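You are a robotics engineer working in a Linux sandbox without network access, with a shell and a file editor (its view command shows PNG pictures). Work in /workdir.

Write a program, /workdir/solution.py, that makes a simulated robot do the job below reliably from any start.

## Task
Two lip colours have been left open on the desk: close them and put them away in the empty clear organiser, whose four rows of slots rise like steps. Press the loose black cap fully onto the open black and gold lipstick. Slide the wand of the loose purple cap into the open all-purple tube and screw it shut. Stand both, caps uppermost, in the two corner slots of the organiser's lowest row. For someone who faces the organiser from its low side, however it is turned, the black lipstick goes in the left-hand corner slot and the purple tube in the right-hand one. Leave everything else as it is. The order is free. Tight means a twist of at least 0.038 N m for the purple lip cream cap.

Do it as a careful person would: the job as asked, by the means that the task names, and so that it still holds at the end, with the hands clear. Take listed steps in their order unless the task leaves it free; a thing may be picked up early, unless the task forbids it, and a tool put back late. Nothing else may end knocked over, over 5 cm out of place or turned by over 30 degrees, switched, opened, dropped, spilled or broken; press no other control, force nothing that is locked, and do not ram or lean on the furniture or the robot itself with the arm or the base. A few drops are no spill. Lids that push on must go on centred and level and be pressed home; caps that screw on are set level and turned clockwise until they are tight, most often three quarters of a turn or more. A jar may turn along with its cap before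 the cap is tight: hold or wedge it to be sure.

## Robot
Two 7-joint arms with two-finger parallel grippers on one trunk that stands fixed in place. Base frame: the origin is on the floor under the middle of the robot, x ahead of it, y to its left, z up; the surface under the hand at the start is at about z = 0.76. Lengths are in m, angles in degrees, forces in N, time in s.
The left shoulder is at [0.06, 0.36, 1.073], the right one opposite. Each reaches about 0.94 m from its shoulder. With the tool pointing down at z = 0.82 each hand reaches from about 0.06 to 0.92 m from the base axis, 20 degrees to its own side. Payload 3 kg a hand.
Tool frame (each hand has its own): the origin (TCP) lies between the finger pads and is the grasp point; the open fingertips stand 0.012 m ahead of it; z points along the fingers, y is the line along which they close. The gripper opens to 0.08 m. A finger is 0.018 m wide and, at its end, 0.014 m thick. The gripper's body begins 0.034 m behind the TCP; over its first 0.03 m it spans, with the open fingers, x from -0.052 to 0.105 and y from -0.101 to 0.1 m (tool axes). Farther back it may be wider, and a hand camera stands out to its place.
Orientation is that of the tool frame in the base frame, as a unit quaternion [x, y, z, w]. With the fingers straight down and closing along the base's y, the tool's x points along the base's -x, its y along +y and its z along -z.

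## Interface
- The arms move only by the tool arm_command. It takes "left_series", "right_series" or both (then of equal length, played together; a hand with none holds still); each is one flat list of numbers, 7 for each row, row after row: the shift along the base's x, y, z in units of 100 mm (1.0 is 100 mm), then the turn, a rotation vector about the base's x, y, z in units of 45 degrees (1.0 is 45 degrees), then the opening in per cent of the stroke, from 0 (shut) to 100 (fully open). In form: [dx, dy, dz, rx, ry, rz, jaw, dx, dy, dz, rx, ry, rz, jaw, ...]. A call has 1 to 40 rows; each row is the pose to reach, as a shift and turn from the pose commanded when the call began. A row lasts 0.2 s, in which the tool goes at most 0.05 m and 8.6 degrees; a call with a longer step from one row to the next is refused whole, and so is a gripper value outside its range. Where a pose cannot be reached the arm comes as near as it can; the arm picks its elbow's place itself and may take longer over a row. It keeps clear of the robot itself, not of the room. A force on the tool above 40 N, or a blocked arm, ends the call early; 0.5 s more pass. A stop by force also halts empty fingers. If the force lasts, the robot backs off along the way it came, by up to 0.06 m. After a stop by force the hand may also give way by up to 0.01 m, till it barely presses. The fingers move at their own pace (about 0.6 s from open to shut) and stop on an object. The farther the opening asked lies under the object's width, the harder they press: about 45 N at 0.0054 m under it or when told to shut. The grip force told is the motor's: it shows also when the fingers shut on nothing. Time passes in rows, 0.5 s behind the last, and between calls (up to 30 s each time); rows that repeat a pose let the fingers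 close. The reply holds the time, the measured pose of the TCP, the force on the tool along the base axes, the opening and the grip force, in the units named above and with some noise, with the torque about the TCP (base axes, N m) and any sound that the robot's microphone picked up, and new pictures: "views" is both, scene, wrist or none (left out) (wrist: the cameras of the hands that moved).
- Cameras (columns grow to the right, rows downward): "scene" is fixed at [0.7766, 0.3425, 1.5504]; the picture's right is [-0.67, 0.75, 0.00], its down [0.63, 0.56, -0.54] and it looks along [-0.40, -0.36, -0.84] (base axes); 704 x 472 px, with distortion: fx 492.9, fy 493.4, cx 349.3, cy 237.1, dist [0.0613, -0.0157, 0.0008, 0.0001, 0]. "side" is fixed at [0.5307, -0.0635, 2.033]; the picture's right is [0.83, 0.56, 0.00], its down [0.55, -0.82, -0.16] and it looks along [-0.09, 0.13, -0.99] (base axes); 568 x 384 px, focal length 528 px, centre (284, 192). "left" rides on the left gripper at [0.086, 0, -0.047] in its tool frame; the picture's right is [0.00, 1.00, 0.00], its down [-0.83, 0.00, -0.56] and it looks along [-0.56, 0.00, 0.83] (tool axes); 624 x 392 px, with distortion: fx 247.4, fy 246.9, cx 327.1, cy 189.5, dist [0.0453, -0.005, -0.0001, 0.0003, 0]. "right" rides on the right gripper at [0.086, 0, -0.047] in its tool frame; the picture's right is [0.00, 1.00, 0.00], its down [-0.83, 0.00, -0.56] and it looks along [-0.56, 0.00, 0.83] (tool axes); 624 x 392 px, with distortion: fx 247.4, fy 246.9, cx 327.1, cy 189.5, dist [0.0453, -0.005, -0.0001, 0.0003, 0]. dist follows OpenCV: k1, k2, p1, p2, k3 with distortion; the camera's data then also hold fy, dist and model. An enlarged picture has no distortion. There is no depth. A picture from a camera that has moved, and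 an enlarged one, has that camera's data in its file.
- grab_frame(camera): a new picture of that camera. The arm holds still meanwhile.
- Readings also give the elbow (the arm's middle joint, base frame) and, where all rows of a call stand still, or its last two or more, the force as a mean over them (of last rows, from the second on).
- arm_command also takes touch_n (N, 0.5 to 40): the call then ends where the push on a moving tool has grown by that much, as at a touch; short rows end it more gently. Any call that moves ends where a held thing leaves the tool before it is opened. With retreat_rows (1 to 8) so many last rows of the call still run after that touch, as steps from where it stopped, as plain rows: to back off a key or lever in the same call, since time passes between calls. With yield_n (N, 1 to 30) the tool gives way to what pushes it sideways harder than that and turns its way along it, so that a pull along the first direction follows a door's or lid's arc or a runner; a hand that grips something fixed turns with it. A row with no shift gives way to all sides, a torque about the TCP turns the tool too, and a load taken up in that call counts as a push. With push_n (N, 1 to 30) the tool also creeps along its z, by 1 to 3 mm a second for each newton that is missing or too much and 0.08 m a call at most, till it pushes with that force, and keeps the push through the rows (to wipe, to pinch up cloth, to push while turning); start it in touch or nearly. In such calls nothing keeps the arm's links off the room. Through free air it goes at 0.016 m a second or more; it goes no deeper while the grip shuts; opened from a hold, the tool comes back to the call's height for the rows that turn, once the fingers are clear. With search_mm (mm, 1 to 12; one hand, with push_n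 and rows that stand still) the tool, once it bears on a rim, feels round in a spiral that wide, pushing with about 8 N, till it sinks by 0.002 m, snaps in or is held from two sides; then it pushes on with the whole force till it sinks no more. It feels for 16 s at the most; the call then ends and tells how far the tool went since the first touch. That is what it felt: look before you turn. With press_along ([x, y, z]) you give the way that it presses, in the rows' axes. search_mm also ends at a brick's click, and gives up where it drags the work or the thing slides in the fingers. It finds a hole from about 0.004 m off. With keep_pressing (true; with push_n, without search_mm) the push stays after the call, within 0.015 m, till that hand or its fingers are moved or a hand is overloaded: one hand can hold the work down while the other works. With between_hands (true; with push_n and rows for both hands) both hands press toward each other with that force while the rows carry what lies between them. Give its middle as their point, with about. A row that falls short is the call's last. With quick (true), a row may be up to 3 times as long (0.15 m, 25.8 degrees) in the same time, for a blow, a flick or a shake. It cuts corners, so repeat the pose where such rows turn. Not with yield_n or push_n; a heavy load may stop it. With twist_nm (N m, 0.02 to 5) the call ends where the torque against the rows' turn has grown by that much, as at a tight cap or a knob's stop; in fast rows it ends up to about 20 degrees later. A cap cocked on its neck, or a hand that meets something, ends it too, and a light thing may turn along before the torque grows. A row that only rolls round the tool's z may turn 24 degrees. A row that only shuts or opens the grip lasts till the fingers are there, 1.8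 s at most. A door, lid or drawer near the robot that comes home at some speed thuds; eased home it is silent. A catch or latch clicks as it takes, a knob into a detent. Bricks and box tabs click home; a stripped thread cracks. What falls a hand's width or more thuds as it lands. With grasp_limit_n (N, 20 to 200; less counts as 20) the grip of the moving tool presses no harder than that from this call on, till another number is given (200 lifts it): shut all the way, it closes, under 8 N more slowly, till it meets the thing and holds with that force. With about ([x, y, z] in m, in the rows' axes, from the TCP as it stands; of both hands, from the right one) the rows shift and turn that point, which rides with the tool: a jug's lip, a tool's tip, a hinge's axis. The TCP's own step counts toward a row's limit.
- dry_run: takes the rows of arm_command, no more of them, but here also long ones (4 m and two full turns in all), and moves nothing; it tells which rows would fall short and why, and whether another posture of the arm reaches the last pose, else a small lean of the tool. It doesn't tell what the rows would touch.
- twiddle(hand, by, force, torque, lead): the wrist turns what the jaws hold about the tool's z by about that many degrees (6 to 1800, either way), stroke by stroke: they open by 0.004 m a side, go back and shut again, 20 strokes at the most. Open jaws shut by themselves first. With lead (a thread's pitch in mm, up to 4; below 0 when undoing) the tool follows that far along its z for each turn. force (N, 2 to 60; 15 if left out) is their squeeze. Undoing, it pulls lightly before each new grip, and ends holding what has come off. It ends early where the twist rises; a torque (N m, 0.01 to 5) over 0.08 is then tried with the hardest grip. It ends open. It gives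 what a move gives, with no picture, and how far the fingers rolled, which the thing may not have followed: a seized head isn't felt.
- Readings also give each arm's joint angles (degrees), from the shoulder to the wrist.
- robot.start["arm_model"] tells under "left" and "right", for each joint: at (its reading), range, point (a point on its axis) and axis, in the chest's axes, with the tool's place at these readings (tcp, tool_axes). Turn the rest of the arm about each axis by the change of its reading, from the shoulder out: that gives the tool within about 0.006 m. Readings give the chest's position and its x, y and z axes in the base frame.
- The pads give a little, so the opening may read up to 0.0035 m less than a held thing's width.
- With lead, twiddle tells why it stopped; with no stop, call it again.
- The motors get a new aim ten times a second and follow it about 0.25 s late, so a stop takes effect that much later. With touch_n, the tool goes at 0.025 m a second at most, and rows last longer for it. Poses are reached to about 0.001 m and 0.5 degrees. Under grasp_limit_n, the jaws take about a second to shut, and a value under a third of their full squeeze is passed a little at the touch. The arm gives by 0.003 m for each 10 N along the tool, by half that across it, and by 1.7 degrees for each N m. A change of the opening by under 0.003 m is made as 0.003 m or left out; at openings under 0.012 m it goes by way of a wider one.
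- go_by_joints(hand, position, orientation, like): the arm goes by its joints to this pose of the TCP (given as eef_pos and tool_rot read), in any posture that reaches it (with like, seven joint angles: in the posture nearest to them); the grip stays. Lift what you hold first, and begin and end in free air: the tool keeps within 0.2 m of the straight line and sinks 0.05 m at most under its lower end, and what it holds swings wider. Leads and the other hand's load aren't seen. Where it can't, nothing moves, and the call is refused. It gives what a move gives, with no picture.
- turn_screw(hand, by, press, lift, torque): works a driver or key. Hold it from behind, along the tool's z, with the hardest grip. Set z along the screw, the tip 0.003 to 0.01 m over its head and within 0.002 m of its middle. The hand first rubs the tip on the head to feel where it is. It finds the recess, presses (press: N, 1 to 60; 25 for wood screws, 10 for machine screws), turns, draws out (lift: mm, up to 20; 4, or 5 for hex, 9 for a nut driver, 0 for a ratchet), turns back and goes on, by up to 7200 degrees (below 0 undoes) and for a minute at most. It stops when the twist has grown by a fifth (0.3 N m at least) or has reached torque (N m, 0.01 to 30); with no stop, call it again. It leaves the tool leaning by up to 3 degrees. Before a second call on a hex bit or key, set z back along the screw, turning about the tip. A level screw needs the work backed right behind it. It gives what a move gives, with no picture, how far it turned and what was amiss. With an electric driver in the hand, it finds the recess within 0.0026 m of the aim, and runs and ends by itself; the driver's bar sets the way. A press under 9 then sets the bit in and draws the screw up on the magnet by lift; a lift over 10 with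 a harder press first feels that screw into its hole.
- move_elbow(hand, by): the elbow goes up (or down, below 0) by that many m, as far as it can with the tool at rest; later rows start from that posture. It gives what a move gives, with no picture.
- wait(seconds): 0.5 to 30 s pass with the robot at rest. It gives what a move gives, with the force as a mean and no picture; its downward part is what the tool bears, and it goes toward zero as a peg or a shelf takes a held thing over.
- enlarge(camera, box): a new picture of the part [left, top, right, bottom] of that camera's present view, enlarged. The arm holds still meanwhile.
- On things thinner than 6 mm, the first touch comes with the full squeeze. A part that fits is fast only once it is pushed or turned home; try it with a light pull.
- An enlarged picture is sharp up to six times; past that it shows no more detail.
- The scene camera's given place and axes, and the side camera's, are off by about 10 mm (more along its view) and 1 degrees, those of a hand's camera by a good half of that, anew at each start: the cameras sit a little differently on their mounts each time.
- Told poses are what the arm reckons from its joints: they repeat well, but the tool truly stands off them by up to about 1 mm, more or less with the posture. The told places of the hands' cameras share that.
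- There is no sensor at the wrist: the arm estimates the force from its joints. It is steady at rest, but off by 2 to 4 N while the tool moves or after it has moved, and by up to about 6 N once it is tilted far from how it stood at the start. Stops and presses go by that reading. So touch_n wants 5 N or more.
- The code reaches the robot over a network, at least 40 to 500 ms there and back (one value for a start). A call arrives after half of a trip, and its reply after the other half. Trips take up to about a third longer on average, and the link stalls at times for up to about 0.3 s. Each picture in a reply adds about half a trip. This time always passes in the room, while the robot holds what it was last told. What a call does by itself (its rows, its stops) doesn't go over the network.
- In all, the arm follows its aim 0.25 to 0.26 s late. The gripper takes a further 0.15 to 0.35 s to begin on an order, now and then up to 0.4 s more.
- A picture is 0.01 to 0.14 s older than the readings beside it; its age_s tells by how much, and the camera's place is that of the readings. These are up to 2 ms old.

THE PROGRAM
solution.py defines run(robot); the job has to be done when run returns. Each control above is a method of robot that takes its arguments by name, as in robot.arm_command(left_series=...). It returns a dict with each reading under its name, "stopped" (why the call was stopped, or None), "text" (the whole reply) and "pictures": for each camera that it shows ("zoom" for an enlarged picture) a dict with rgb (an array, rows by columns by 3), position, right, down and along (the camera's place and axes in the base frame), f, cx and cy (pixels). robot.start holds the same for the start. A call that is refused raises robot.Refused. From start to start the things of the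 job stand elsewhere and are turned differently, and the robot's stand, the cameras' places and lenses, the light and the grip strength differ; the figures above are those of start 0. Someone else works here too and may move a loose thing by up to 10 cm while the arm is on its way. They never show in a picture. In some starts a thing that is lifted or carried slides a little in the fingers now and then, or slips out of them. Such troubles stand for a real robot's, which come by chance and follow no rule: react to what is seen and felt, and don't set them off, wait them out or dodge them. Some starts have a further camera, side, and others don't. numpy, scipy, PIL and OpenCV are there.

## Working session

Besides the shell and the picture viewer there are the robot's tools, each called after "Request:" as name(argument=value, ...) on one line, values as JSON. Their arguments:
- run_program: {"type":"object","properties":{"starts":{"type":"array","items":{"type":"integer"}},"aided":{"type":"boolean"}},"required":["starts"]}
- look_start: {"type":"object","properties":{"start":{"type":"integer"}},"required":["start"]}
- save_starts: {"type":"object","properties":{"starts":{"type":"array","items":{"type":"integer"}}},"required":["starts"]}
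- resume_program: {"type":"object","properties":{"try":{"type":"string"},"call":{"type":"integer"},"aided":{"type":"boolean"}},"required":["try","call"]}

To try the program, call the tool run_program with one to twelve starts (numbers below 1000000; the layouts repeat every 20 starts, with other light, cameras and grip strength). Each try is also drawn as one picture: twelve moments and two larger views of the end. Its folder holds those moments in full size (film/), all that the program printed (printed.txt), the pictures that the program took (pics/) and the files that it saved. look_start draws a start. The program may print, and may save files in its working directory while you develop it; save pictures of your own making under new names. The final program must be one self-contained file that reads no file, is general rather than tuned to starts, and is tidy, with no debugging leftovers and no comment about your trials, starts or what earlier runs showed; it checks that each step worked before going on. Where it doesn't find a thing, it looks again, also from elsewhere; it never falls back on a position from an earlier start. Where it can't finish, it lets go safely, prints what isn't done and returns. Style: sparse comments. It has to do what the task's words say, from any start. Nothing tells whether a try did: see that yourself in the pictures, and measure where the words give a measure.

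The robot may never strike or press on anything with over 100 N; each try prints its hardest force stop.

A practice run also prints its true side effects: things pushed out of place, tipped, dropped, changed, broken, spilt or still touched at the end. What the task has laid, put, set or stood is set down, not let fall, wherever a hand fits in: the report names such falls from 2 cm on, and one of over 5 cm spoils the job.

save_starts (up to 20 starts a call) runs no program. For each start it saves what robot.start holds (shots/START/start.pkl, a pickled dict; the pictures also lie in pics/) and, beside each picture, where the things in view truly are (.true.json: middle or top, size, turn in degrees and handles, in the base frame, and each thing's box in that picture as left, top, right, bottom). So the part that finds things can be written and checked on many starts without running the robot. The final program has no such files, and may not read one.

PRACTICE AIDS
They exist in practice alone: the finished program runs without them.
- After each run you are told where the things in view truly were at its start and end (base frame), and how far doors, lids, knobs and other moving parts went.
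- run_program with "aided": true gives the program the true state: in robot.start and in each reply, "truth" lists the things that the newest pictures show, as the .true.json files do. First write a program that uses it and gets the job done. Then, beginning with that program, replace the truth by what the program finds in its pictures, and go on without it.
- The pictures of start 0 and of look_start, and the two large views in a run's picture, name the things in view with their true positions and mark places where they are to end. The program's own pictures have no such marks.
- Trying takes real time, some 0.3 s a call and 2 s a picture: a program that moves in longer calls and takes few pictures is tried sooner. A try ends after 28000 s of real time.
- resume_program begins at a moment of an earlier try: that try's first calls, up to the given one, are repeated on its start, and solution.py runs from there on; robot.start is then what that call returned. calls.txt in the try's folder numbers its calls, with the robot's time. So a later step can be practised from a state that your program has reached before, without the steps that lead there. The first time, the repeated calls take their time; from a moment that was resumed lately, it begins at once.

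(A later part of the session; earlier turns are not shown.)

```bash
cd /workdir; python dev/t_vis.py near > /tmp/near.txt; awk 'NR%3==0' /tmp/near.txt; echo; python - <<'EOF'
import re
good=[];bad=[]
for l in open('/tmp/near.txt'):
    c=[(m[0]=='*',float(m[1]),float(m[2])) for m in re.findall(r'(\*?)(-?\d\.\d\d)/(\d\.\d\d)',l)]
    g=[x for x in c if x[0]]; b=[x for x in c if not x[0]]
    gq=max([x[1]*x[2] for x in g],default=0); bq=max([x[1]*x[2] for x in b],default=0)
    if gq<0.5 or gq-bq<0.15: print('!!',l.strip())
EOF
python dev/t_vis.py wide | paste - - - - | cut -c1-260
```

```text
1 black cap *0.93/1.00s 0.52/0.36 | 0.35/0.47s 0.32/0.25 | 0.53/0.56s 0.50/0.30 |
1 lipstick 0.42/0.52s 0.23/0.37 | *0.77/0.98s 0.51/0.40 | 0.35/0.35s 0.34/0.32 |
1 lipstick 0.27/0.30 0.33/0.21 | *0.83/0.98s 0.61/0.54 | 0.47/0.50s 0.29/0.29 |
1 purple cap *0.99/0.72 0.79/0.47 | 0.54/0.48 0.53/0.38 | 0.28/0.40 0.27/0.40 |
1 purple cap *1.00/0.85 0.79/0.37 | 0.81/0.38s 0.53/0.42 | 0.77/0.63s 0.26/0.37 |
1 tube 0.66/0.48 0.53/0.45 | *0.78/0.90 0.74/0.77 | 0.62/0.73 0.62/0.71 |
2 black cap *0.96/1.00s 0.42/0.30 | 0.38/0.49s 0.44/0.22 | 0.52/0.52s 0.48/0.30 |
2 black cap *1.00/1.00s 0.49/0.53 | 0.41/0.47s 0.62/0.30 | 0.57/0.60s 0.45/0.50 |
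2 lipstick 0.40/0.41s 0.41/0.38 | *0.83/0.92s 0.55/0.48 | 0.38/0.39 0.33/0.37 |
2 lipstick 0.55/0.55s 0.32/0.18 | *0.67/0.86s 0.41/0.23s | 0.42/0.37s 0.37/0.27 |
2 purple cap *1.00/0.87 0.97/0.70 | 0.54/0.48 0.58/0.38 | 0.67/0.58 0.45/0.42 |
2 tube 0.70/0.75 0.77/0.61 | *0.77/0.95 0.77/0.78 | 0.81/0.88 0.80/0.89 |
2 tube 0.67/0.50 0.64/0.43 | *0.75/1.00 0.74/0.70 | 0.54/0.61 0.54/0.61 |
4 black cap *0.99/1.00s 0.51/0.60 | 0.41/0.56s 0.61/0.32 | 0.64/0.64s 0.45/0.57 |
4 black cap *0.89/0.93s 0.55/0.71s | 0.32/0.45s 0.36/0.35 | 0.55/0.57s 0.41/0.23 |
4 lipstick 0.80/0.88s 0.38/0.61s | *0.82/0.89s 0.47/0.50 | 0.79/0.83s 0.34/0.44s |
4 purple cap 1.00/0.81 *1.00/0.79 | 0.87/0.56 0.54/0.49 | 0.48/0.55 0.48/0.48s |
4 purple cap *1.00/0.88 0.97/0.60 | 0.54/0.39 0.54/0.37 | 0.25/0.29 0.25/0.28 |
4 tube 0.62/0.47 0.60/0.38 | *0.86/0.94 0.85/0.71 | 0.59/0.53 0.58/0.53 |
4 tube 0.60/0.46 0.60/0.36 | *0.83/0.88 0.84/0.69s | 0.86/0.48s 0.57/0.55 |
6 black cap *0.95/0.98s 0.52/0.40 | 0.36/0.43s 0.36/0.28 | 0.50/0.52s 0.50/0.30 |
6 lipstick 0.41/0.57s 0.25/0.35 | *0.73/0.94s 0.45/0.25 | 0.41/0.43 0.28/0.34s |
6 lipstick 0.41/0.51s 0.31/0.44 | *0.85/0.97s 0.61/0.60 | 0.30/0.37 0.29/0.32s |
6 purple cap *1.00/0.69 0.95/0.50 | 0.53/0.45 0.51/0.38 | 0.36/0.38 0.29/0.39 |
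6 purple cap *1.00/0.83 0.95/0.47 | 0.82/0.50s 0.52/0.43 | 0.77/0.34s 0.34/0.34 |
6 tube 0.58/0.57 0.49/0.50 | *0.65/0.94 0.60/0.73 | 0.51/0.79 0.52/0.78 |
15 black cap *1.00/1.00s 0.43/0.39 | 0.41/0.42s 0.30/0.29s | 0.66/0.62s 0.44/0.39 |
15 black cap *1.00/1.00s 0.47/0.43 | 0.41/0.49s 0.51/0.28 | 0.85/0.81s 0.44/0.42 |
15 lipstick 0.46/0.41s 0.39/0.37 | *0.84/0.92s 0.59/0.54 | 0.48/0.49s 0.28/0.32 |
15 lipstick 0.57/0.65s 0.27/0.26 | *0.72/0.86s 0.35/0.24 | 0.43/0.36s 0.36/0.23 |
15 purple cap *1.00/0.86 0.79/0.56 | 0.54/0.49 0.58/0.38 | 0.56/0.55 0.58/0.53 |
15 tube 0.74/0.58 0.72/0.54 | *0.87/0.86 0.88/0.73 | 0.86/0.79 0.87/0.77 |
15 tube 0.64/0.48 0.66/0.45 | *0.84/0.96 0.82/0.66 | 0.58/0.62 0.57/0.60 |
18 black cap *0.87/1.00s 0.66/0.60 | 0.41/0.59s 0.37/0.33 | 0.89/0.91s 0.65/0.51s |
18 black cap *0.93/0.98s 0.28/0.24 | 0.31/0.35s 0.34/0.29 | 0.54/0.57s 0.33/0.27 |
18 lipstick 0.43/0.56s 0.23/0.30 | *0.79/0.94s 0.42/0.50 | 0.49/0.47s 0.46/0.29 |
18 purple cap *1.00/0.88 1.00/0.85 | 0.93/0.51 0.54/0.52 | 0.41/0.48 0.33/0.44 |
18 purple cap *1.00/0.82 0.93/0.55 | 0.54/0.42 0.54/0.39 | 0.32/0.32 0.25/0.27 |
18 tube 0.63/0.53 0.60/0.36 | *0.87/0.81 0.86/0.69 | 0.59/0.55 0.59/0.53 |
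18 tube 0.61/0.51 0.60/0.41 | *0.83/0.86 0.82/0.68 | 0.58/0.57 0.57/0.57 |

!! 1 tube 0.66/0.48 0.53/0.45 | *0.78/0.90 0.74/0.77 | 0.62/0.73 0.62/0.71 |
!! 2 purple cap *1.00/0.88 1.00/0.79 | 1.00/0.57 0.53/0.62 | 0.45/0.50 0.41/0.49 |
!! 2 tube 0.70/0.75 0.77/0.61 | *0.77/0.95 0.77/0.78 | 0.81/0.88 0.80/0.89 |
!! 2 tube 0.57/0.45 0.58/0.42 | *0.79/0.86 0.76/0.67 | 0.87/0.92s 0.55/0.56 |
!! 4 black cap *0.97/1.00s 0.43/0.43 | 0.92/0.91s 0.41/0.55s | 0.47/0.56s 0.52/0.41 |
!! 4 black cap *1.00/1.00s 0.49/0.57 | 0.96/0.98s 0.62/0.53 | 0.62/0.69s 0.46/0.50 |
!! 4 lipstick 0.80/0.88s 0.38/0.61s | *0.82/0.89s 0.47/0.50 | 0.79/0.83s 0.34/0.44s |
!! 4 purple cap 1.00/0.81 *1.00/0.79 | 0.87/0.56 0.54/0.49 | 0.48/0.55 0.48/0.48s |
!! 4 tube 0.75/0.55 0.62/0.43 | *0.85/0.93 0.85/0.67 | 0.82/0.86 0.83/0.76 |
!! 6 purple cap *1.00/0.87 0.99/0.79 | 0.91/0.56 0.54/0.48 | 0.38/0.39 0.32/0.39 |
!! 6 purple cap *0.99/0.82 0.97/0.69 | 0.57/0.45 0.53/0.47 | 0.64/0.62 0.46/0.27s |
!! 6 tube 0.66/0.73 0.56/0.54 | *0.70/0.91 0.71/0.68 | 0.72/0.87 0.71/0.83 |
!! 6 tube 0.61/0.53 0.60/0.36 | *0.85/0.89 0.84/0.73 | 0.58/0.54 0.57/0.54 |
!! 6 tube 0.58/0.48 0.59/0.42 | *0.72/0.86 0.84/0.59s | 0.51/0.53 0.50/0.50 |
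!! 15 purple cap 1.00/0.87 *1.00/0.78 | 0.93/0.57 0.54/0.55 | 0.51/0.53s 0.46/0.49 |
!! 15 purple cap *1.00/0.62 0.98/0.57 | 0.53/0.49 0.50/0.35 | 0.27/0.36 0.25/0.36 |
!! 15 tube 0.74/0.58 0.72/0.54 | *0.87/0.86 0.88/0.73 | 0.86/0.79 0.87/0.77 |
!! 18 black cap *0.87/1.00s 0.66/0.60 | 0.41/0.59s 0.37/0.33 | 0.89/0.91s 0.65/0.51s |
!! 18 purple cap *1.00/0.88 1.00/0.85 | 0.93/0.51 0.54/0.52 | 0.41/0.48 0.33/0.44 |
!! 18 tube 0.75/0.67 0.72/0.65 | *0.84/0.81 0.83/0.66 | 0.85/0.81 0.87/0.77 |
!! 18 tube 0.63/0.53 0.60/0.36 | *0.87/0.81 0.86/0.69 | 0.59/0.55 0.59/0.53 |
1 left black cap ['*0.72s', '0.34s', '0.33', '0.32'] 0.4	1 left lipstick ['0.98s', '*0.57s', '0.43', '0.35'] 0.4	1 left tube ['*0.70', '0.70', '0.20s', '0.11s'] 0.2	1 left purple cap ['*0.67', '0.64'] 0.1
1 right black cap ['*0.73s', '0.68', '0.62', '0.58s'] 0.3	1 right lipstick ['*0.79s', '0.74', '0.68', '0.63s'] 0.4	1 right tube ['*0.74', '0.74', '0.34s', '0.31s'] 0.2	1 right purple cap ['*0.72', '0.72'] 0.1
2 left black cap ['*0.77s', '0.53', '0.42', '0.38s'] 0.3	2 left lipstick ['*0.67s', '0.60s', '0.49', '0.45'] 0.4	2 left tube ['*0.71', '0.70', '0.22s', '0.22s'] 0.2	2 left purple cap ['*0.70', '0.67'] 0.1
2 right black cap ['0.36', '0.34', '0.27s', '0.26s'] 0.2	2 right lipstick ['*0.81s', '0.72', '0.44', '0.25s'] 0.3	2 right tube ['*0.75', '0.74', '0.35s', '0.23s'] 0.2	2 right purple cap ['*0.86', '0.73'] 0.1
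4 left black cap ['*0.77s', '0.50', '0.49', '0.28s'] 0.4	4 left lipstick ['*0.79s', '0.54', '0.54s', '0.45'] 0.4	4 left tube ['*0.75', '0.74', '0.20s', '0.16s'] 0.2	4 left purple cap ['*0.82', '0.72'] 0.1
4 right black cap ['0.59', '0.59', '*0.40s', '0.27s'] 0.2	4 right lipstick ['0.41', '0.39', '0.38s', '0.28s'] 0.3	4 right tube ['0.81s', '*0.76', '0.75', '0.19s'] 0.2	4 right purple cap ['*0.81', '0.73'] 0.1
6 left black cap ['*0.80s', '0.44', '0.38', '0.37s'] 0.4	6 left lipstick ['0.71s', '*0.59s', '0.45', '0.39'] 0.5	6 left tube ['0.62', '*0.62', '0.22s', '0.18s'] 0.2	6 left purple cap ['*0.58', '0.57'] 0.1
6 right black cap ['0.48', '0.40', '0.38s', '0.27s'] 0.3	6 right lipstick ['*0.80s', '0.72', '0.45', '0.25s'] 0.4	6 right tube ['*0.72', '0.71', '0.70s', '0.26s'] 0.2	6 right purple cap ['*0.63', '0.62'] 0.1
15 left black cap ['*0.61s', '0.46', '0.43', '0.22s'] 0.4	15 left lipstick ['*0.58s', '0.47s', '0.43', '0.37'] 0.4	15 left tube ['*0.73', '0.73', '0.20s', '0.13s'] 0.2	15 left purple cap ['*0.69', '0.69'] 0.1
15 right black cap ['0.37', '0.36', '0.32s', '0.30s'] 0.3	15 right lipstick ['0.74', '*0.74s', '0.27', '0.27s'] 0.3	15 right tube ['*0.83', '0.82', '0.36s', '0.27s'] 0.2	15 right purple cap ['*0.78', '0.73'] 0.1
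18 left black cap ['*0.68s', '0.37', '0.34', '0.33s'] 0.3	18 left lipstick ['0.71s', '*0.69s', '0.44', '0.34'] 0.4	18 left tube ['*0.68', '0.67', '0.28s', '0.22s'] 0.2	18 left purple cap ['0.62', '0.60'] 0.1
18 right black cap ['*0.72s', '0.65', '0.63', '0.52s'] 0.3	18 right lipstick ['*0.82s', '0.63', '0.59', '0.52s'] 0.4	18 right tube ['*0.74', '0.73', '0.44s', '0.33s'] 0.2	18 right purple cap ['*0.77', '0.72'] 0.1
```

```bash
cd /workdir && ls -la . src dev runs | head -100 && cat src/a_vision.py
```

```text
.:
total 40
drwxr-xr-x  8 agent agent 4096 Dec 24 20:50 .
drwxr-xr-x 22 root  root  4096 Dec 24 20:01 ..
drwxr-xr-x  2 agent agent 4096 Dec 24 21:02 dev
drwxr-xr-x  2 agent agent 4096 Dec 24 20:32 pics
drwxr-xr-x 18 agent agent 4096 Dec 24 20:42 runs
drwxr-xr-x 22 agent agent 4096 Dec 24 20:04 shots
-rw-r--r--  1 agent agent 6835 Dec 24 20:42 solution.py
drwxr-xr-x  2 agent agent 4096 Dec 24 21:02 src
drwxr-xr-x  3 agent agent 4096 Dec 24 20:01 start0

dev:
total 120
drwxr-xr-x 2 agent agent 4096 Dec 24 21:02 .
drwxr-xr-x 8 agent agent 4096 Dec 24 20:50 ..
-rw-r--r-- 1 agent agent 2217 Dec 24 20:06 base0.py
-rw-r--r-- 1 agent agent 4136 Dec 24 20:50 calib.pkl
-rw-r--r-- 1 agent agent 5667 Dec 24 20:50 calib.py
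-rw-r--r-- 1 agent agent 5686 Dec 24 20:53 calib2.pkl
-rw-r--r-- 1 agent agent 5680 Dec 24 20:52 calib2.py
-rw-r--r-- 1 agent agent 4783 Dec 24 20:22 collect1.py
-rw-r--r-- 1 agent agent 1745 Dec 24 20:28 collect2.py
-rw-r--r-- 1 agent agent 2720 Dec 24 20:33 collect3.py
-rw-r--r-- 1 agent agent 1643 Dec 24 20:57 cols.py
-rw-r--r-- 1 agent agent 1679 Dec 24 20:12 kin.py
-rw-r--r-- 1 agent agent  662 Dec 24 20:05 mont.py
-rw-r--r-- 1 agent agent 6388 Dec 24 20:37 motion0.py
-rw-r--r-- 1 agent agent  447 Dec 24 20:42 res1.py
-rw-r--r-- 1 agent agent 1481 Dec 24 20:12 search.py
-rw-r--r-- 1 agent agent 1859 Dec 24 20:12 search2.py
-rw-r--r-- 1 agent agent 1203 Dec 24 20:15 search3.py
-rw-r--r-- 1 agent agent  659 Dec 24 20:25 showlog.py
-rw-r--r-- 1 agent agent  843 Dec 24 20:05 summ.py
-rw-r--r-- 1 agent agent 4387 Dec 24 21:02 t_vis.py
-rw-r--r-- 1 agent agent 5200 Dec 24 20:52 vis0.py

runs:
total 72
drwxr-xr-x 18 agent agent 4096 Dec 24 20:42 .
drwxr-xr-x  8 agent agent 4096 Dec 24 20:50 ..
drwxr-xr-x  4 agent agent 4096 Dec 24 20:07 002_start0
drwxr-xr-x  4 agent agent 4096 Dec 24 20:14 003_start1
drwxr-xr-x  4 agent agent 4096 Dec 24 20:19 004_start0
drwxr-xr-x  4 agent agent 4096 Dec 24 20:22 005_start0
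drwxr-xr-x  4 agent agent 4096 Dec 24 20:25 006_start0
drwxr-xr-x  4 agent agent 4096 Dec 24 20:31 007_start1
drwxr-xr-x  4 agent agent 4096 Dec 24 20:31 007_start15
drwxr-xr-x  4 agent agent 4096 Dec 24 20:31 007_start18
drwxr-xr-x  4 agent agent 4096 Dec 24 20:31 007_start2
drwxr-xr-x  4 agent agent 4096 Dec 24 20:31 007_start4
drwxr-xr-x  4 agent agent 4096 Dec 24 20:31 007_start6
drwxr-xr-x  4 agent agent 4096 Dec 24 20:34 008_start1
drwxr-xr-x  4 agent agent 4096 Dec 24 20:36 009_start1
drwxr-xr-x  4 agent agent 4096 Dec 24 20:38 010_start1
drwxr-xr-x  4 agent agent 4096 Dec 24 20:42 011_start1
drwxr-xr-x  4 agent agent 4096 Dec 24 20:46 012_start1

src:
total 28
drwxr-xr-x 2 agent agent  4096 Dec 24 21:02 .
drwxr-xr-x 8 agent agent  4096 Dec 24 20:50 ..
-rw-r--r-- 1 agent agent 20299 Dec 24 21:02 a_vision.py
"""Close the black lipstick and the purple lip cream and stand them in the organiser's front corners.

Everything is located with the hand cameras, by fitting outline models to enlarged pictures.
Lengths are in m, except in the shape tables, which are in mm.
"""
from collections import namedtuple

import cv2
import numpy as np
from scipy.linalg import block_diag
from scipy.spatial.transform import Rotation

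UP = np.array([0.0, 0.0, 1.0])
DESK = 0.76
RANDOM = np.random.default_rng(0)


class Setback(Exception):
    """A step did not work; the job is taken up again from what is then seen."""


# ---------------------------------------------------------------- geometry

def dot(a, b):
    return (a * b).sum(-1, keepdims=True)


def length(v):
    return np.linalg.norm(v, axis=-1)


def unit(v):
    v = np.asarray(v, float)
    return v / (length(v)[..., None] + 1e-12)


def across(v, axis):
    return v - dot(v, axis) * axis


def ramp(x, zero, one):
    return np.clip((x - zero) / (one - zero), 0, 1)


def turn(axis, degrees):
    return Rotation.from_rotvec(unit(axis) * degrees, degrees=True).as_matrix()


def rotvec(R):
    return Rotation.from_matrix(R).as_rotvec(degrees=True)


def frame(z, x):
    z = unit(z)
    x = unit(across(x, z))
    return np.column_stack([x, np.cross(z, x), z])


def headings(step):
    angle = np.radians(np.arange(0, 360, step))
    return np.column_stack([np.cos(angle), np.sin(angle), 0 * angle])


def lattice(*ranges):
    return np.stack(np.meshgrid(*ranges, indexing='ij'), -1).reshape(-1, len(ranges))


# ---------------------------------------------------------------- shapes

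class Round:
    """A turned part: pieces (from, to, radius, fillet, fillet, colour) and rings (height, radius, colour).

    A fillet of None marks an end that shows no edge; grip is the height at which it is taken when lying.
    """

    def __init__(self, name, grip, pieces, rings=()):
        self.name, self.grip, self.pieces = name, grip / 1000, pieces
        self.low = min(piece[0] for piece in pieces) / 1000
        self.top = max(piece[1] for piece in pieces) / 1000
        self.radius, self.middle, self.hue = pieces[0][2] / 1000, pieces[0][1] / 2000, pieces[0][5]
        rows, colours = [], []
        for k, (h0, h1, r, f0, f1, colour) in enumerate(pieces):
            heights = np.linspace(h0 + (f0 or 0) + 0.6, h1 - (f1 or 0) - 0.6, int((h1 - h0) / 5) + 4)
            rows += [(h, r, 0, 0, t, k) for h in heights for t in (-1, 1)]
            for end, h, f in ((-1, h0, f0), (1, h1, f1)):
                if f is not None:
                    rows += [(h - end * f, r - f, f, end, t, k) for t in np.linspace(-0.85, 0.85, 9)]
            colours.append(colour)
        for h, r, colour in rings:
            rows += [(h, r, 0, 2, t, len(colours)) for t in np.linspace(-1, 1, 12, endpoint=False)]
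            colours.append(colour)
        rows = np.array(rows).T
        self.h, self.r, self.fillet = rows[:3, :, None] / 1000
        self.end, self.t = rows[3:5, :, None]
        self.part = rows[5].astype(int)
        self.colour = np.array(colours)[self.part]
        self.thickness = self.r + self.fillet

    def outline(self, p, a, eye):
        """Points of the edges as seen from eye, with their outward normals."""
        p, a = p[..., None, :], a[..., None, :]
        out = across(eye - p, a)
        graze = np.arccos(np.minimum(self.thickness / (length(out)[..., None] + 1e-9), 1))
        end_on = (dot(eye - p, a) - self.h) * self.end > 0
        angle = np.where(end_on, np.pi - self.t * (np.pi - graze), self.t * graze)
        angle = np.where(self.end == 2, self.t * np.pi, angle)
        radial = np.cos(angle) * unit(out) + np.sin(angle) * np.cross(a, unit(out))
        X = p + self.h * a + self.r * radial
        N = unit(np.cross(np.where(self.end == 0, a, np.cross(a, radial)), X - eye))
        N *= np.sign(dot(N, radial + a * self.end * (self.end % 2)))
        return X + self.fillet * N, N

    def hides(self, p, a, X, eye):
        ray = unit(eye - X)
        h, rise = (X - p) @ a, ray @ a + 1e-9
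        off, ray = across(X - p, a), across(ray, a)
        pace = length(ray) ** 2 + 1e-9
        nearest = -dot(off, ray)[:, 0] / pace
        miss = length(off) ** 2 - nearest ** 2 * pace
        hidden = np.zeros(len(X), bool)
        for h0, h1, r, f0, f1, _ in self.pieces:
            cut = 0.15 + 0.3 * max(f0 or 0, f1 or 0)
            half = np.sqrt(np.maximum(((r - cut) / 1000) ** 2 - miss, 0) / pace)
            ends = (np.array([[h0 + cut], [h1 - cut]]) / 1000 - h) / rise
            hidden |= np.maximum(nearest - half, ends.min(0)).clip(0) < np.minimum(nearest + half, ends.max(0))
        return hidden

    def balls(self, p, a):
        return np.array([[*(p + a * h / 1000), r / 1000]
                         for h0, h1, r, *_ in self.pieces for h in np.linspace(h0, h1, 6)])


class Wires:
    """Straight edges, or bright lines, in the axes (a, UP x a, UP)."""
    middle = 0.0

    def __init__(self, name, segments, count, bright):
        start, end = np.array(segments, float).transpose(1, 0, 2) / 1000
        self.name, self.bright = name, bright
        self.points = np.linspace(start, end, count, axis=1).reshape(-1, 3)
        self.along = np.repeat(unit(end - start), count, 0)
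        self.part = np.zeros(len(self.points), int)

    def outline(self, p, a, eye):
        axes = np.array([a, np.cross(UP, a), UP])
        X = p + self.points @ axes
        return X, unit(np.cross(self.along @ axes, X - eye))

    def hides(self, p, a, X, eye):
        return np.zeros(len(X), bool)

    def balls(self, p, a):
        return np.c_[self.outline(p, a, UP)[0], np.full(len(self.points), 0.004)]


def pad_edges(gap):
    half = gap * 500
    edges = [((7.75, 2, 10.42), (7.75, 7.5, 10.42)), ((-8.5, 2, -5.7), (-8.5, 7.5, -5.7)),
             ((8.75, 9.41, 9), (8.75, 9.48, -4)), ((6, 8.03, -6), (-7, 8.02, -6))]
    return Wires('pads', [[(x, s * (half + y), z) for x, y, z in edge] for edge in edges for s in (-1, 1)], 8, False)


def organiser_lines():
    """Tops of the walls; the axis points from the low side to the high side."""
    walls = list(zip((-50, -25, 0, 25, 50), (27, 37, 47, 57, 63)))
    columns = (-75.2, -50, -25, 0, 25, 50, 75.2)
    lines = [[(x, y + 6, z), (x, y + 19, z)] for x, z in walls for y in columns[:-1]]
    for (x, z0), (_, z1) in zip(walls, walls[1:]):
        lines += [[(x + d, y, z0 + (z1 - z0) * d / 25 - 0.4) for d in (6, 19)] for y in columns]
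    return Wires('organiser', lines, 3, True)


ORGANISER = organiser_lines()
SLOT_PITCH, SLOT_FLOOR, SLOT_RISE, SLOT_WALL = 0.025, 0.003, 0.010, 0.034

# corner: +1 is the left of someone facing the low side; seat: height of the cap's rim when shut.
Product = namedtuple('Product', 'name corner seat screws cap body whole')
BLACK = Product(
    'black lipstick', 1, 0.021, False,
    Round('black cap', 12, [(0, 48, 9.92, 0.6, 2.5, 'black')], [(48, 5.04, 'gold')]),
    Round('open lipstick', 5, [(0, 21, 9.92, 1.0, 0.4, 'black'), (27, 52.4, 7.34, None, 0.3, 'gold'),
                               (21, 27, 8.06, None, None, 'gold')]),
    Round('closed lipstick', 30, [(0, 69, 9.92, 1.0, 2.5, 'black')], [(69, 5.04, 'gold')]))
PURPLE = Product(
    'purple lip cream', -1, 0.0652, True,
    Round('purple cap', 3, [(0, 34, 8.45, 0.1, 1.4, 'purple'), (-35, 0, 1.24, None, None, ''),
                            (-44.5, -38, 1.63, None, None, 'pink'), (-47.2, -44.5, 0.5, None, None, '')]),
    Round('open tube', 22, [(0, 64.8, 8.4, 2.4, 1.2, 'purple'), (64.8, 73.4, 4.55, None, 0.3, '')], [(73.4, 2, '')]),
    Round('closed tube', 40, [(0, 99.2, 8.42, 2.4, 1.4, 'purple')]))


class Thing:
    """A shape with its foot at p and its axis along a, free to slide in the plane with normal n."""

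    def __init__(self, shape, p, a, n=UP, play=0.2):
        self.shape, self.p, self.a, self.n, self.play = shape, np.array(p, float), unit(a), n, play
        self.colour = self.support = 0.0

    def at(self, height):
        return self.p + self.a * height

    @property
    def centre(self):
        return self.at(self.shape.middle)

    @property
    def stands(self):
        return self.a[2] > 0.9

    @property
    def quality(self):
        return self.colour * self.support

    def balls(self):
        return self.shape.balls(self.p, self.a)

    def moved(self, p, R):
        return Thing(self.shape, p + R @ self.p, R @ self.a, R @ self.n, self.play)

    def slack(self):
        normal = np.outer(self.n, self.n)
        plane = np.eye(3) - normal
        return block_diag(0.005 ** 2 * plane + 0.0004 ** 2 * normal,
                          np.radians(self.play) ** 2 * plane + np.radians(8) ** 2 * normal)

    def nudge(self, step):
        centre = self.centre + step[:3]
        self.a = Rotation.from_rotvec(step[3:]).apply(self.a)
        self.p = centre - self.a * self.shape.middle


# ---------------------------------------------------------------- vision

class View:
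    """An undistorted picture, scaled so that the desk is white, with its camera's place and axes."""

    def __init__(self, picture, white, centre, axes, screens):
        self.rgb = cv2.GaussianBlur(picture['rgb'].astype(np.float32) / np.float32(white), (0, 0), 0.8)
        self.f, self.middle = picture['f'], np.array([picture['cx'], picture['cy']])
        self.centre, self.axes, self.screens = centre, axes, screens
        self.doubt = np.diag([0.0003] * 3 + [0.001] * 3) ** 2
        r, g, b = self.rgb.transpose(2, 0, 1)
        self.grey, light = (r + g + b) / 3, self.rgb.max(2)
        red, blue = ((c - g) * 100 / (r + g + b + 0.3) for c in (r, b))
        self.maps = {
            'black': ramp(light, 0.55, 0.33),
            'gold': ramp(blue, -3, -7) * ramp(red, 1, 3),
            'purple': ramp(blue, 2.5, 5) * ramp(red, 8, 5) * ramp(red, -3, -1) * ramp(light, 0.15, 0.3),
            'pink': ramp(red, 6, 10),
            'plain': ramp(np.hypot(red, blue), 4, 2.5) * ramp(light, 0.4, 0.55)}

    def slack(self):
        return self.doubt

    def nudge(self, step):
        self.centre = self.centre + step[:3]
        self.axes = Rotation.from_rotvec(step[3:]).as_matrix() @ self.axes

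    def pixel(self, X):
        d = (X - self.centre) @ self.axes
        return self.middle + self.f * d[..., :2] / np.maximum(d[..., 2:], 1e-3)

    def pixel_size(self, X):
        return np.abs((X - self.centre) @ self.axes[:, 2]) / self.f

    def sample(self, image, X):
        uv = self.pixel(X).astype(np.float32).reshape(-1, X.shape[-2], 2)
        values = cv2.remap(image, uv, None, cv2.INTER_LINEAR, borderMode=cv2.BORDER_REPLICATE)
        return values.reshape(X.shape[:-1] + image.shape[2:])

    def sees(self, X):
        """Which points are in the picture and not behind a hand."""
        uv = self.pixel(X)
        seen = ((uv > 3) & (uv < np.array(self.grey.shape[::-1]) - 4)).all(1)
        for p, R, boxes in self.screens:
            ends = (boxes[:, :, None] - (X - p) @ R) / ((self.centre - X) @ R + 1e-9)
            seen &= (ends.min(1).max(-1).clip(0) > ends.max(1).min(-1).clip(max=0.8)).all(0)
        return seen

    def ground(self, height, spacing, near=None, within=1.0):
        """Visible points of a level plane, over the part of the desk that the arms reach."""
        X = lattice(np.arange(0.25, 0.9, spacing), np.arange(-0.6, 0.6, spacing), [height])
        if near is not None:
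            X = X[length((X - near)[:, :2]) < within]
        return X[self.sees(X)]

    def lines(self, size):
        """Thin lines that are brighter than their surroundings; size is that of a pixel."""
        fine, coarse = (cv2.GaussianBlur(self.grey, (0, 0), max(w / size, k)) for w, k in ((0.0004, 0.3), (0.0016, 1.6)))
        return ramp((fine - coarse) / (coarse + 0.1), 0.005, 0.03) * self.maps['plain']

    def edges(self, X, N, reach, bright):
        """How far along N the nearest good edge, or bright line, lies from each point, and its strength."""
        size = self.pixel_size(X)[:, None]
        width = max(round(0.0011 / size.mean()), 1) if bright else 1
        n = int(np.clip(reach / size.mean(), 3, 60)) + 2
        k = np.arange(-n - width, n + width + 1)
        path = X[:, None] + (k * size)[..., None] * N[:, None]
        aside = unit(np.cross(N, X - self.centre)) * (0.0015 if bright else 2 * size)
        profile = sum(self.sample(self.rgb, path + j * aside[:, None]) for j in (-1, 0, 1)) / 3
        before, here, after = profile[:, :-2 * width], profile[:, width:-width], profile[:, 2 * width:]
        gain = (2 * here - before - after).mean(-1).clip(0) if bright else length(after - before)
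        k = k[width + 1:-width - 1]
        peak = (gain[:, 1:-1] >= gain[:, 2:]) & (gain[:, 1:-1] >= gain[:, :-2])
        best = np.argmax(peak * np.sqrt(gain[:, 1:-1]) * np.exp(-(k / n) ** 2), 1)
        left, top, right = (gain[np.arange(len(X)), best + j] for j in range(3))
        shift = k[best] + np.clip(0.5 * (right - left) / (2 * top - left - right + 1e-6), -0.5, 0.5)
        return shift * size[:, 0], top * peak.any(1)

    def contrast(self, shape, X, N, margin):
        """For each outline point: the shape's colour just inside, less that just outside."""
        inner, outer = X - N * np.minimum(margin, shape.thickness), X + N * margin
        score = np.zeros(X.shape[:-1])
        for colour in set(shape.colour) - {''}:
            own, image = shape.colour == colour, self.maps[colour]
            score[..., own] = self.sample(image, inner[..., own, :]) - self.sample(image, outer[..., own, :])
        return score


def visible(view, thing, things):
    X, N = thing.shape.outline(thing.p, thing.a, view.centre)
    seen = view.sees(X)
    for other in things:
        seen &= ~other.shape.hides(other.p, other.a, X, view.centre)
    return X, N, seen


def fit(views, things, reach=0.002):
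    """Move things and cameras, within their slack, until the outlines lie on edges; gives the slack left."""
    parts = views + things
    prior = np.linalg.inv(block_diag(*[part.slack() for part in parts]))
    moved = np.zeros(6 * len(parts))
    for span in np.geomspace(reach, 0.0005, 8):
        H, g = prior.copy(), -prior @ moved
        for j, thing in enumerate(things, len(views)):
            bright, hits = getattr(thing.shape, 'bright', False), []
            for i, view in enumerate(views):
                X, N, seen = visible(view, thing, things)
                error, strength = view.edges(X, N, span, bright)
                size = view.pixel_size(X)
                noise = 0.0001 + 0.3 * size + 0.0002 * bright
                weight = seen * ramp(strength, 0.01, 0.07) / (1 + (error / np.maximum(0.4 * span, size)) ** 2) ** 2
                J = np.zeros((len(X), len(moved)))
                J[:, 6 * i:6 * i + 6] = -np.c_[N, np.cross(X - view.centre, N)]
                J[:, 6 * j:6 * j + 6] = np.c_[N, np.cross(X - thing.centre, N)]
                H += J.T @ (J * (weight / noise ** 2)[:, None])
                g += J.T @ (error * weight / noise ** 2)
                hits += list(((np.abs(error) < 2 * noise) * ramp(strength, 0.02, 0.05))[seen])
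            thing.support = np.sum(hits) / max(len(hits), 0.25 * len(X))
        step = np.linalg.solve(H, g)
        moved += step
        for part, share in zip(parts, step.reshape(-1, 6)):
            part.nudge(share)
    for thing in things:
        if isinstance(thing.shape, Round):
            scores = []
            for view in views:
                X, N, seen = visible(view, thing, things)
                scores += list(view.contrast(thing.shape, X, N, 0.0015)[seen & (thing.shape.colour != '')])
            thing.colour = np.sum(scores) / max(len(scores), 12)
    return np.linalg.inv(H)


def distinct(score, centres, axes, count, apart):
    """Indices of the best guesses that differ from each other."""
    score, chosen = score.copy(), []
    while len(chosen) < count and score.max() > 0:
        chosen.append(score.argmax())
        score[(length(centres - centres[chosen[-1]]) < apart) & (axes @ axes[chosen[-1]] > 0.7)] = 0
    return chosen


def search(view, shape, centres, axes, n=UP, count=2, play=0.2):
    """From many guesses, climb to the places where the shape's colours fit best."""
    def score(centres, axes, margin):
        X, N = shape.outline(centres - axes * shape.middle, axes, view.centre)
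        margin = max(margin, 1.2 * view.pixel_size(centres).mean())
        return view.contrast(shape, X, N, margin)[..., shape.colour != ''].mean(-1)

    if not len(centres):
        return []
    kept = distinct(score(centres, axes, 0.003), centres, axes, 3 * count + 2, 0.008)
    if not kept:
        return []
    centres, axes, rows = centres[kept], axes[kept], np.arange(len(kept))
    for spread in (0.003, 0.002, 0.0015, 0.001, 0.0006, 0.0004):
        step = RANDOM.normal(0, spread, (len(kept), 50, 4))
        step[:, 0] = 0
        centres = centres[:, None] + across(step[..., :3], n)
        axes = unit(axes[:, None] + np.cross(n, axes)[:, None] * step[..., 3:] / 0.03)
        scores = score(centres, axes, 0.0006 + spread)
        best = scores.argmax(1)
        centres, axes, scores = centres[rows, best], axes[rows, best], scores[rows, best]
    things = []
    for i in distinct(scores, centres, axes, count, 0.012):
        things.append(Thing(shape, centres[i] - axes[i] * shape.middle, axes[i], n, play))
        things[-1].colour = scores[i]
    return things


def search_around(view, thing, shift, degrees):
    """The best colour fits near where a thing is thought to be."""
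    step = RANDOM.uniform(-1, 1, (1200, 4)) * RANDOM.uniform(0, 1, (1200, 1)) ** 0.5
    centres = thing.centre + across(step[:, :3], thing.n) * shift
    axes = unit(thing.a + np.cross(thing.n, thing.a) * np.tan(np.radians(degrees) * step[:, 3:]))
    return search(view, thing.shape, centres, axes, thing.n, 2, thing.play)


def search_desk(view, shape, count, near=None, within=1.0):
    """The best colour fits of a shape that stands or lies on the desk."""
    image = view.maps[shape.hue]
    size = (view.centre[2] - DESK) / view.f
    blobs = image - cv2.blur(image, (int(0.06 / size),) * 2)
    found = []
    for height, axes in ((shape.middle, UP[None]), (shape.radius, headings(15))):
        X = view.ground(DESK + height, 0.004, near, within)
        if len(X) == 0 or (shape.low < 0 and len(axes) == 1):
            continue
        level = view.sample(blobs, X[:, None])[:, 0]
        X = RANDOM.permutation(X[level > 0.25])[:600]
        found += search(view, shape, np.repeat(X, len(axes), 0), np.tile(axes, (len(X), 1)), UP, count)
    return found


def best_fit(view, guesses):
    """The guess that best explains the picture after a fit, if any."""
    for thing in guesses:
        centre, axes = view.centre, view.axes
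        fit([view], [thing])
        view.centre, view.axes = centre, axes
    return max(guesses, key=lambda thing: thing.quality, default=None)


def organiser_spots(view, count):
    """Places where faint bright lines crowd."""
    X = view.ground(DESK + 0.04, 0.01)
    size = (view.centre[2] - DESK - 0.04) / view.f
    patch = lattice(np.arange(-0.04, 0.041, 0.02), np.arange(-0.04, 0.041, 0.02), [0])
    crowd = view.sample(cv2.blur(view.lines(size), (int(0.025 / size),) * 2), X[:, None] + patch)
    score = np.minimum(crowd, 0.15).mean(1) * view.sample(view.maps['plain'], X[:, None] + patch).mean(1) ** 2
    return [X[i] - UP * 0.04 for i in distinct(score, X, np.tile(UP, (len(X), 1)), count, 0.09)]


def search_organiser(view, spot):
    """The organiser's best fit within 5 cm of a spot, however it is turned."""
    size = view.pixel_size(spot + UP * 0.04)
    lines = cv2.GaussianBlur(view.lines(size), (0, 0), 0.0008 / size)
    steps = np.arange(-0.05, 0.051, 0.002)
    places, axes = spot + lattice(steps, steps, [0]), headings(2.5)
    scores = np.array([view.sample(lines, places[:, None] + ORGANISER.outline(0, a, UP)[0][1::3]).mean(1) for a in axes])
    places, axes = places[scores.argmax(1)], axes
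    guesses = [Thing(ORGANISER, places[i], axes[i], play=0.001) for i in distinct(scores.max(1), places, axes, 4, 0.01)]
    for guess in guesses:
        guess.colour = 1.0
    return best_fit(view, guesses)
```

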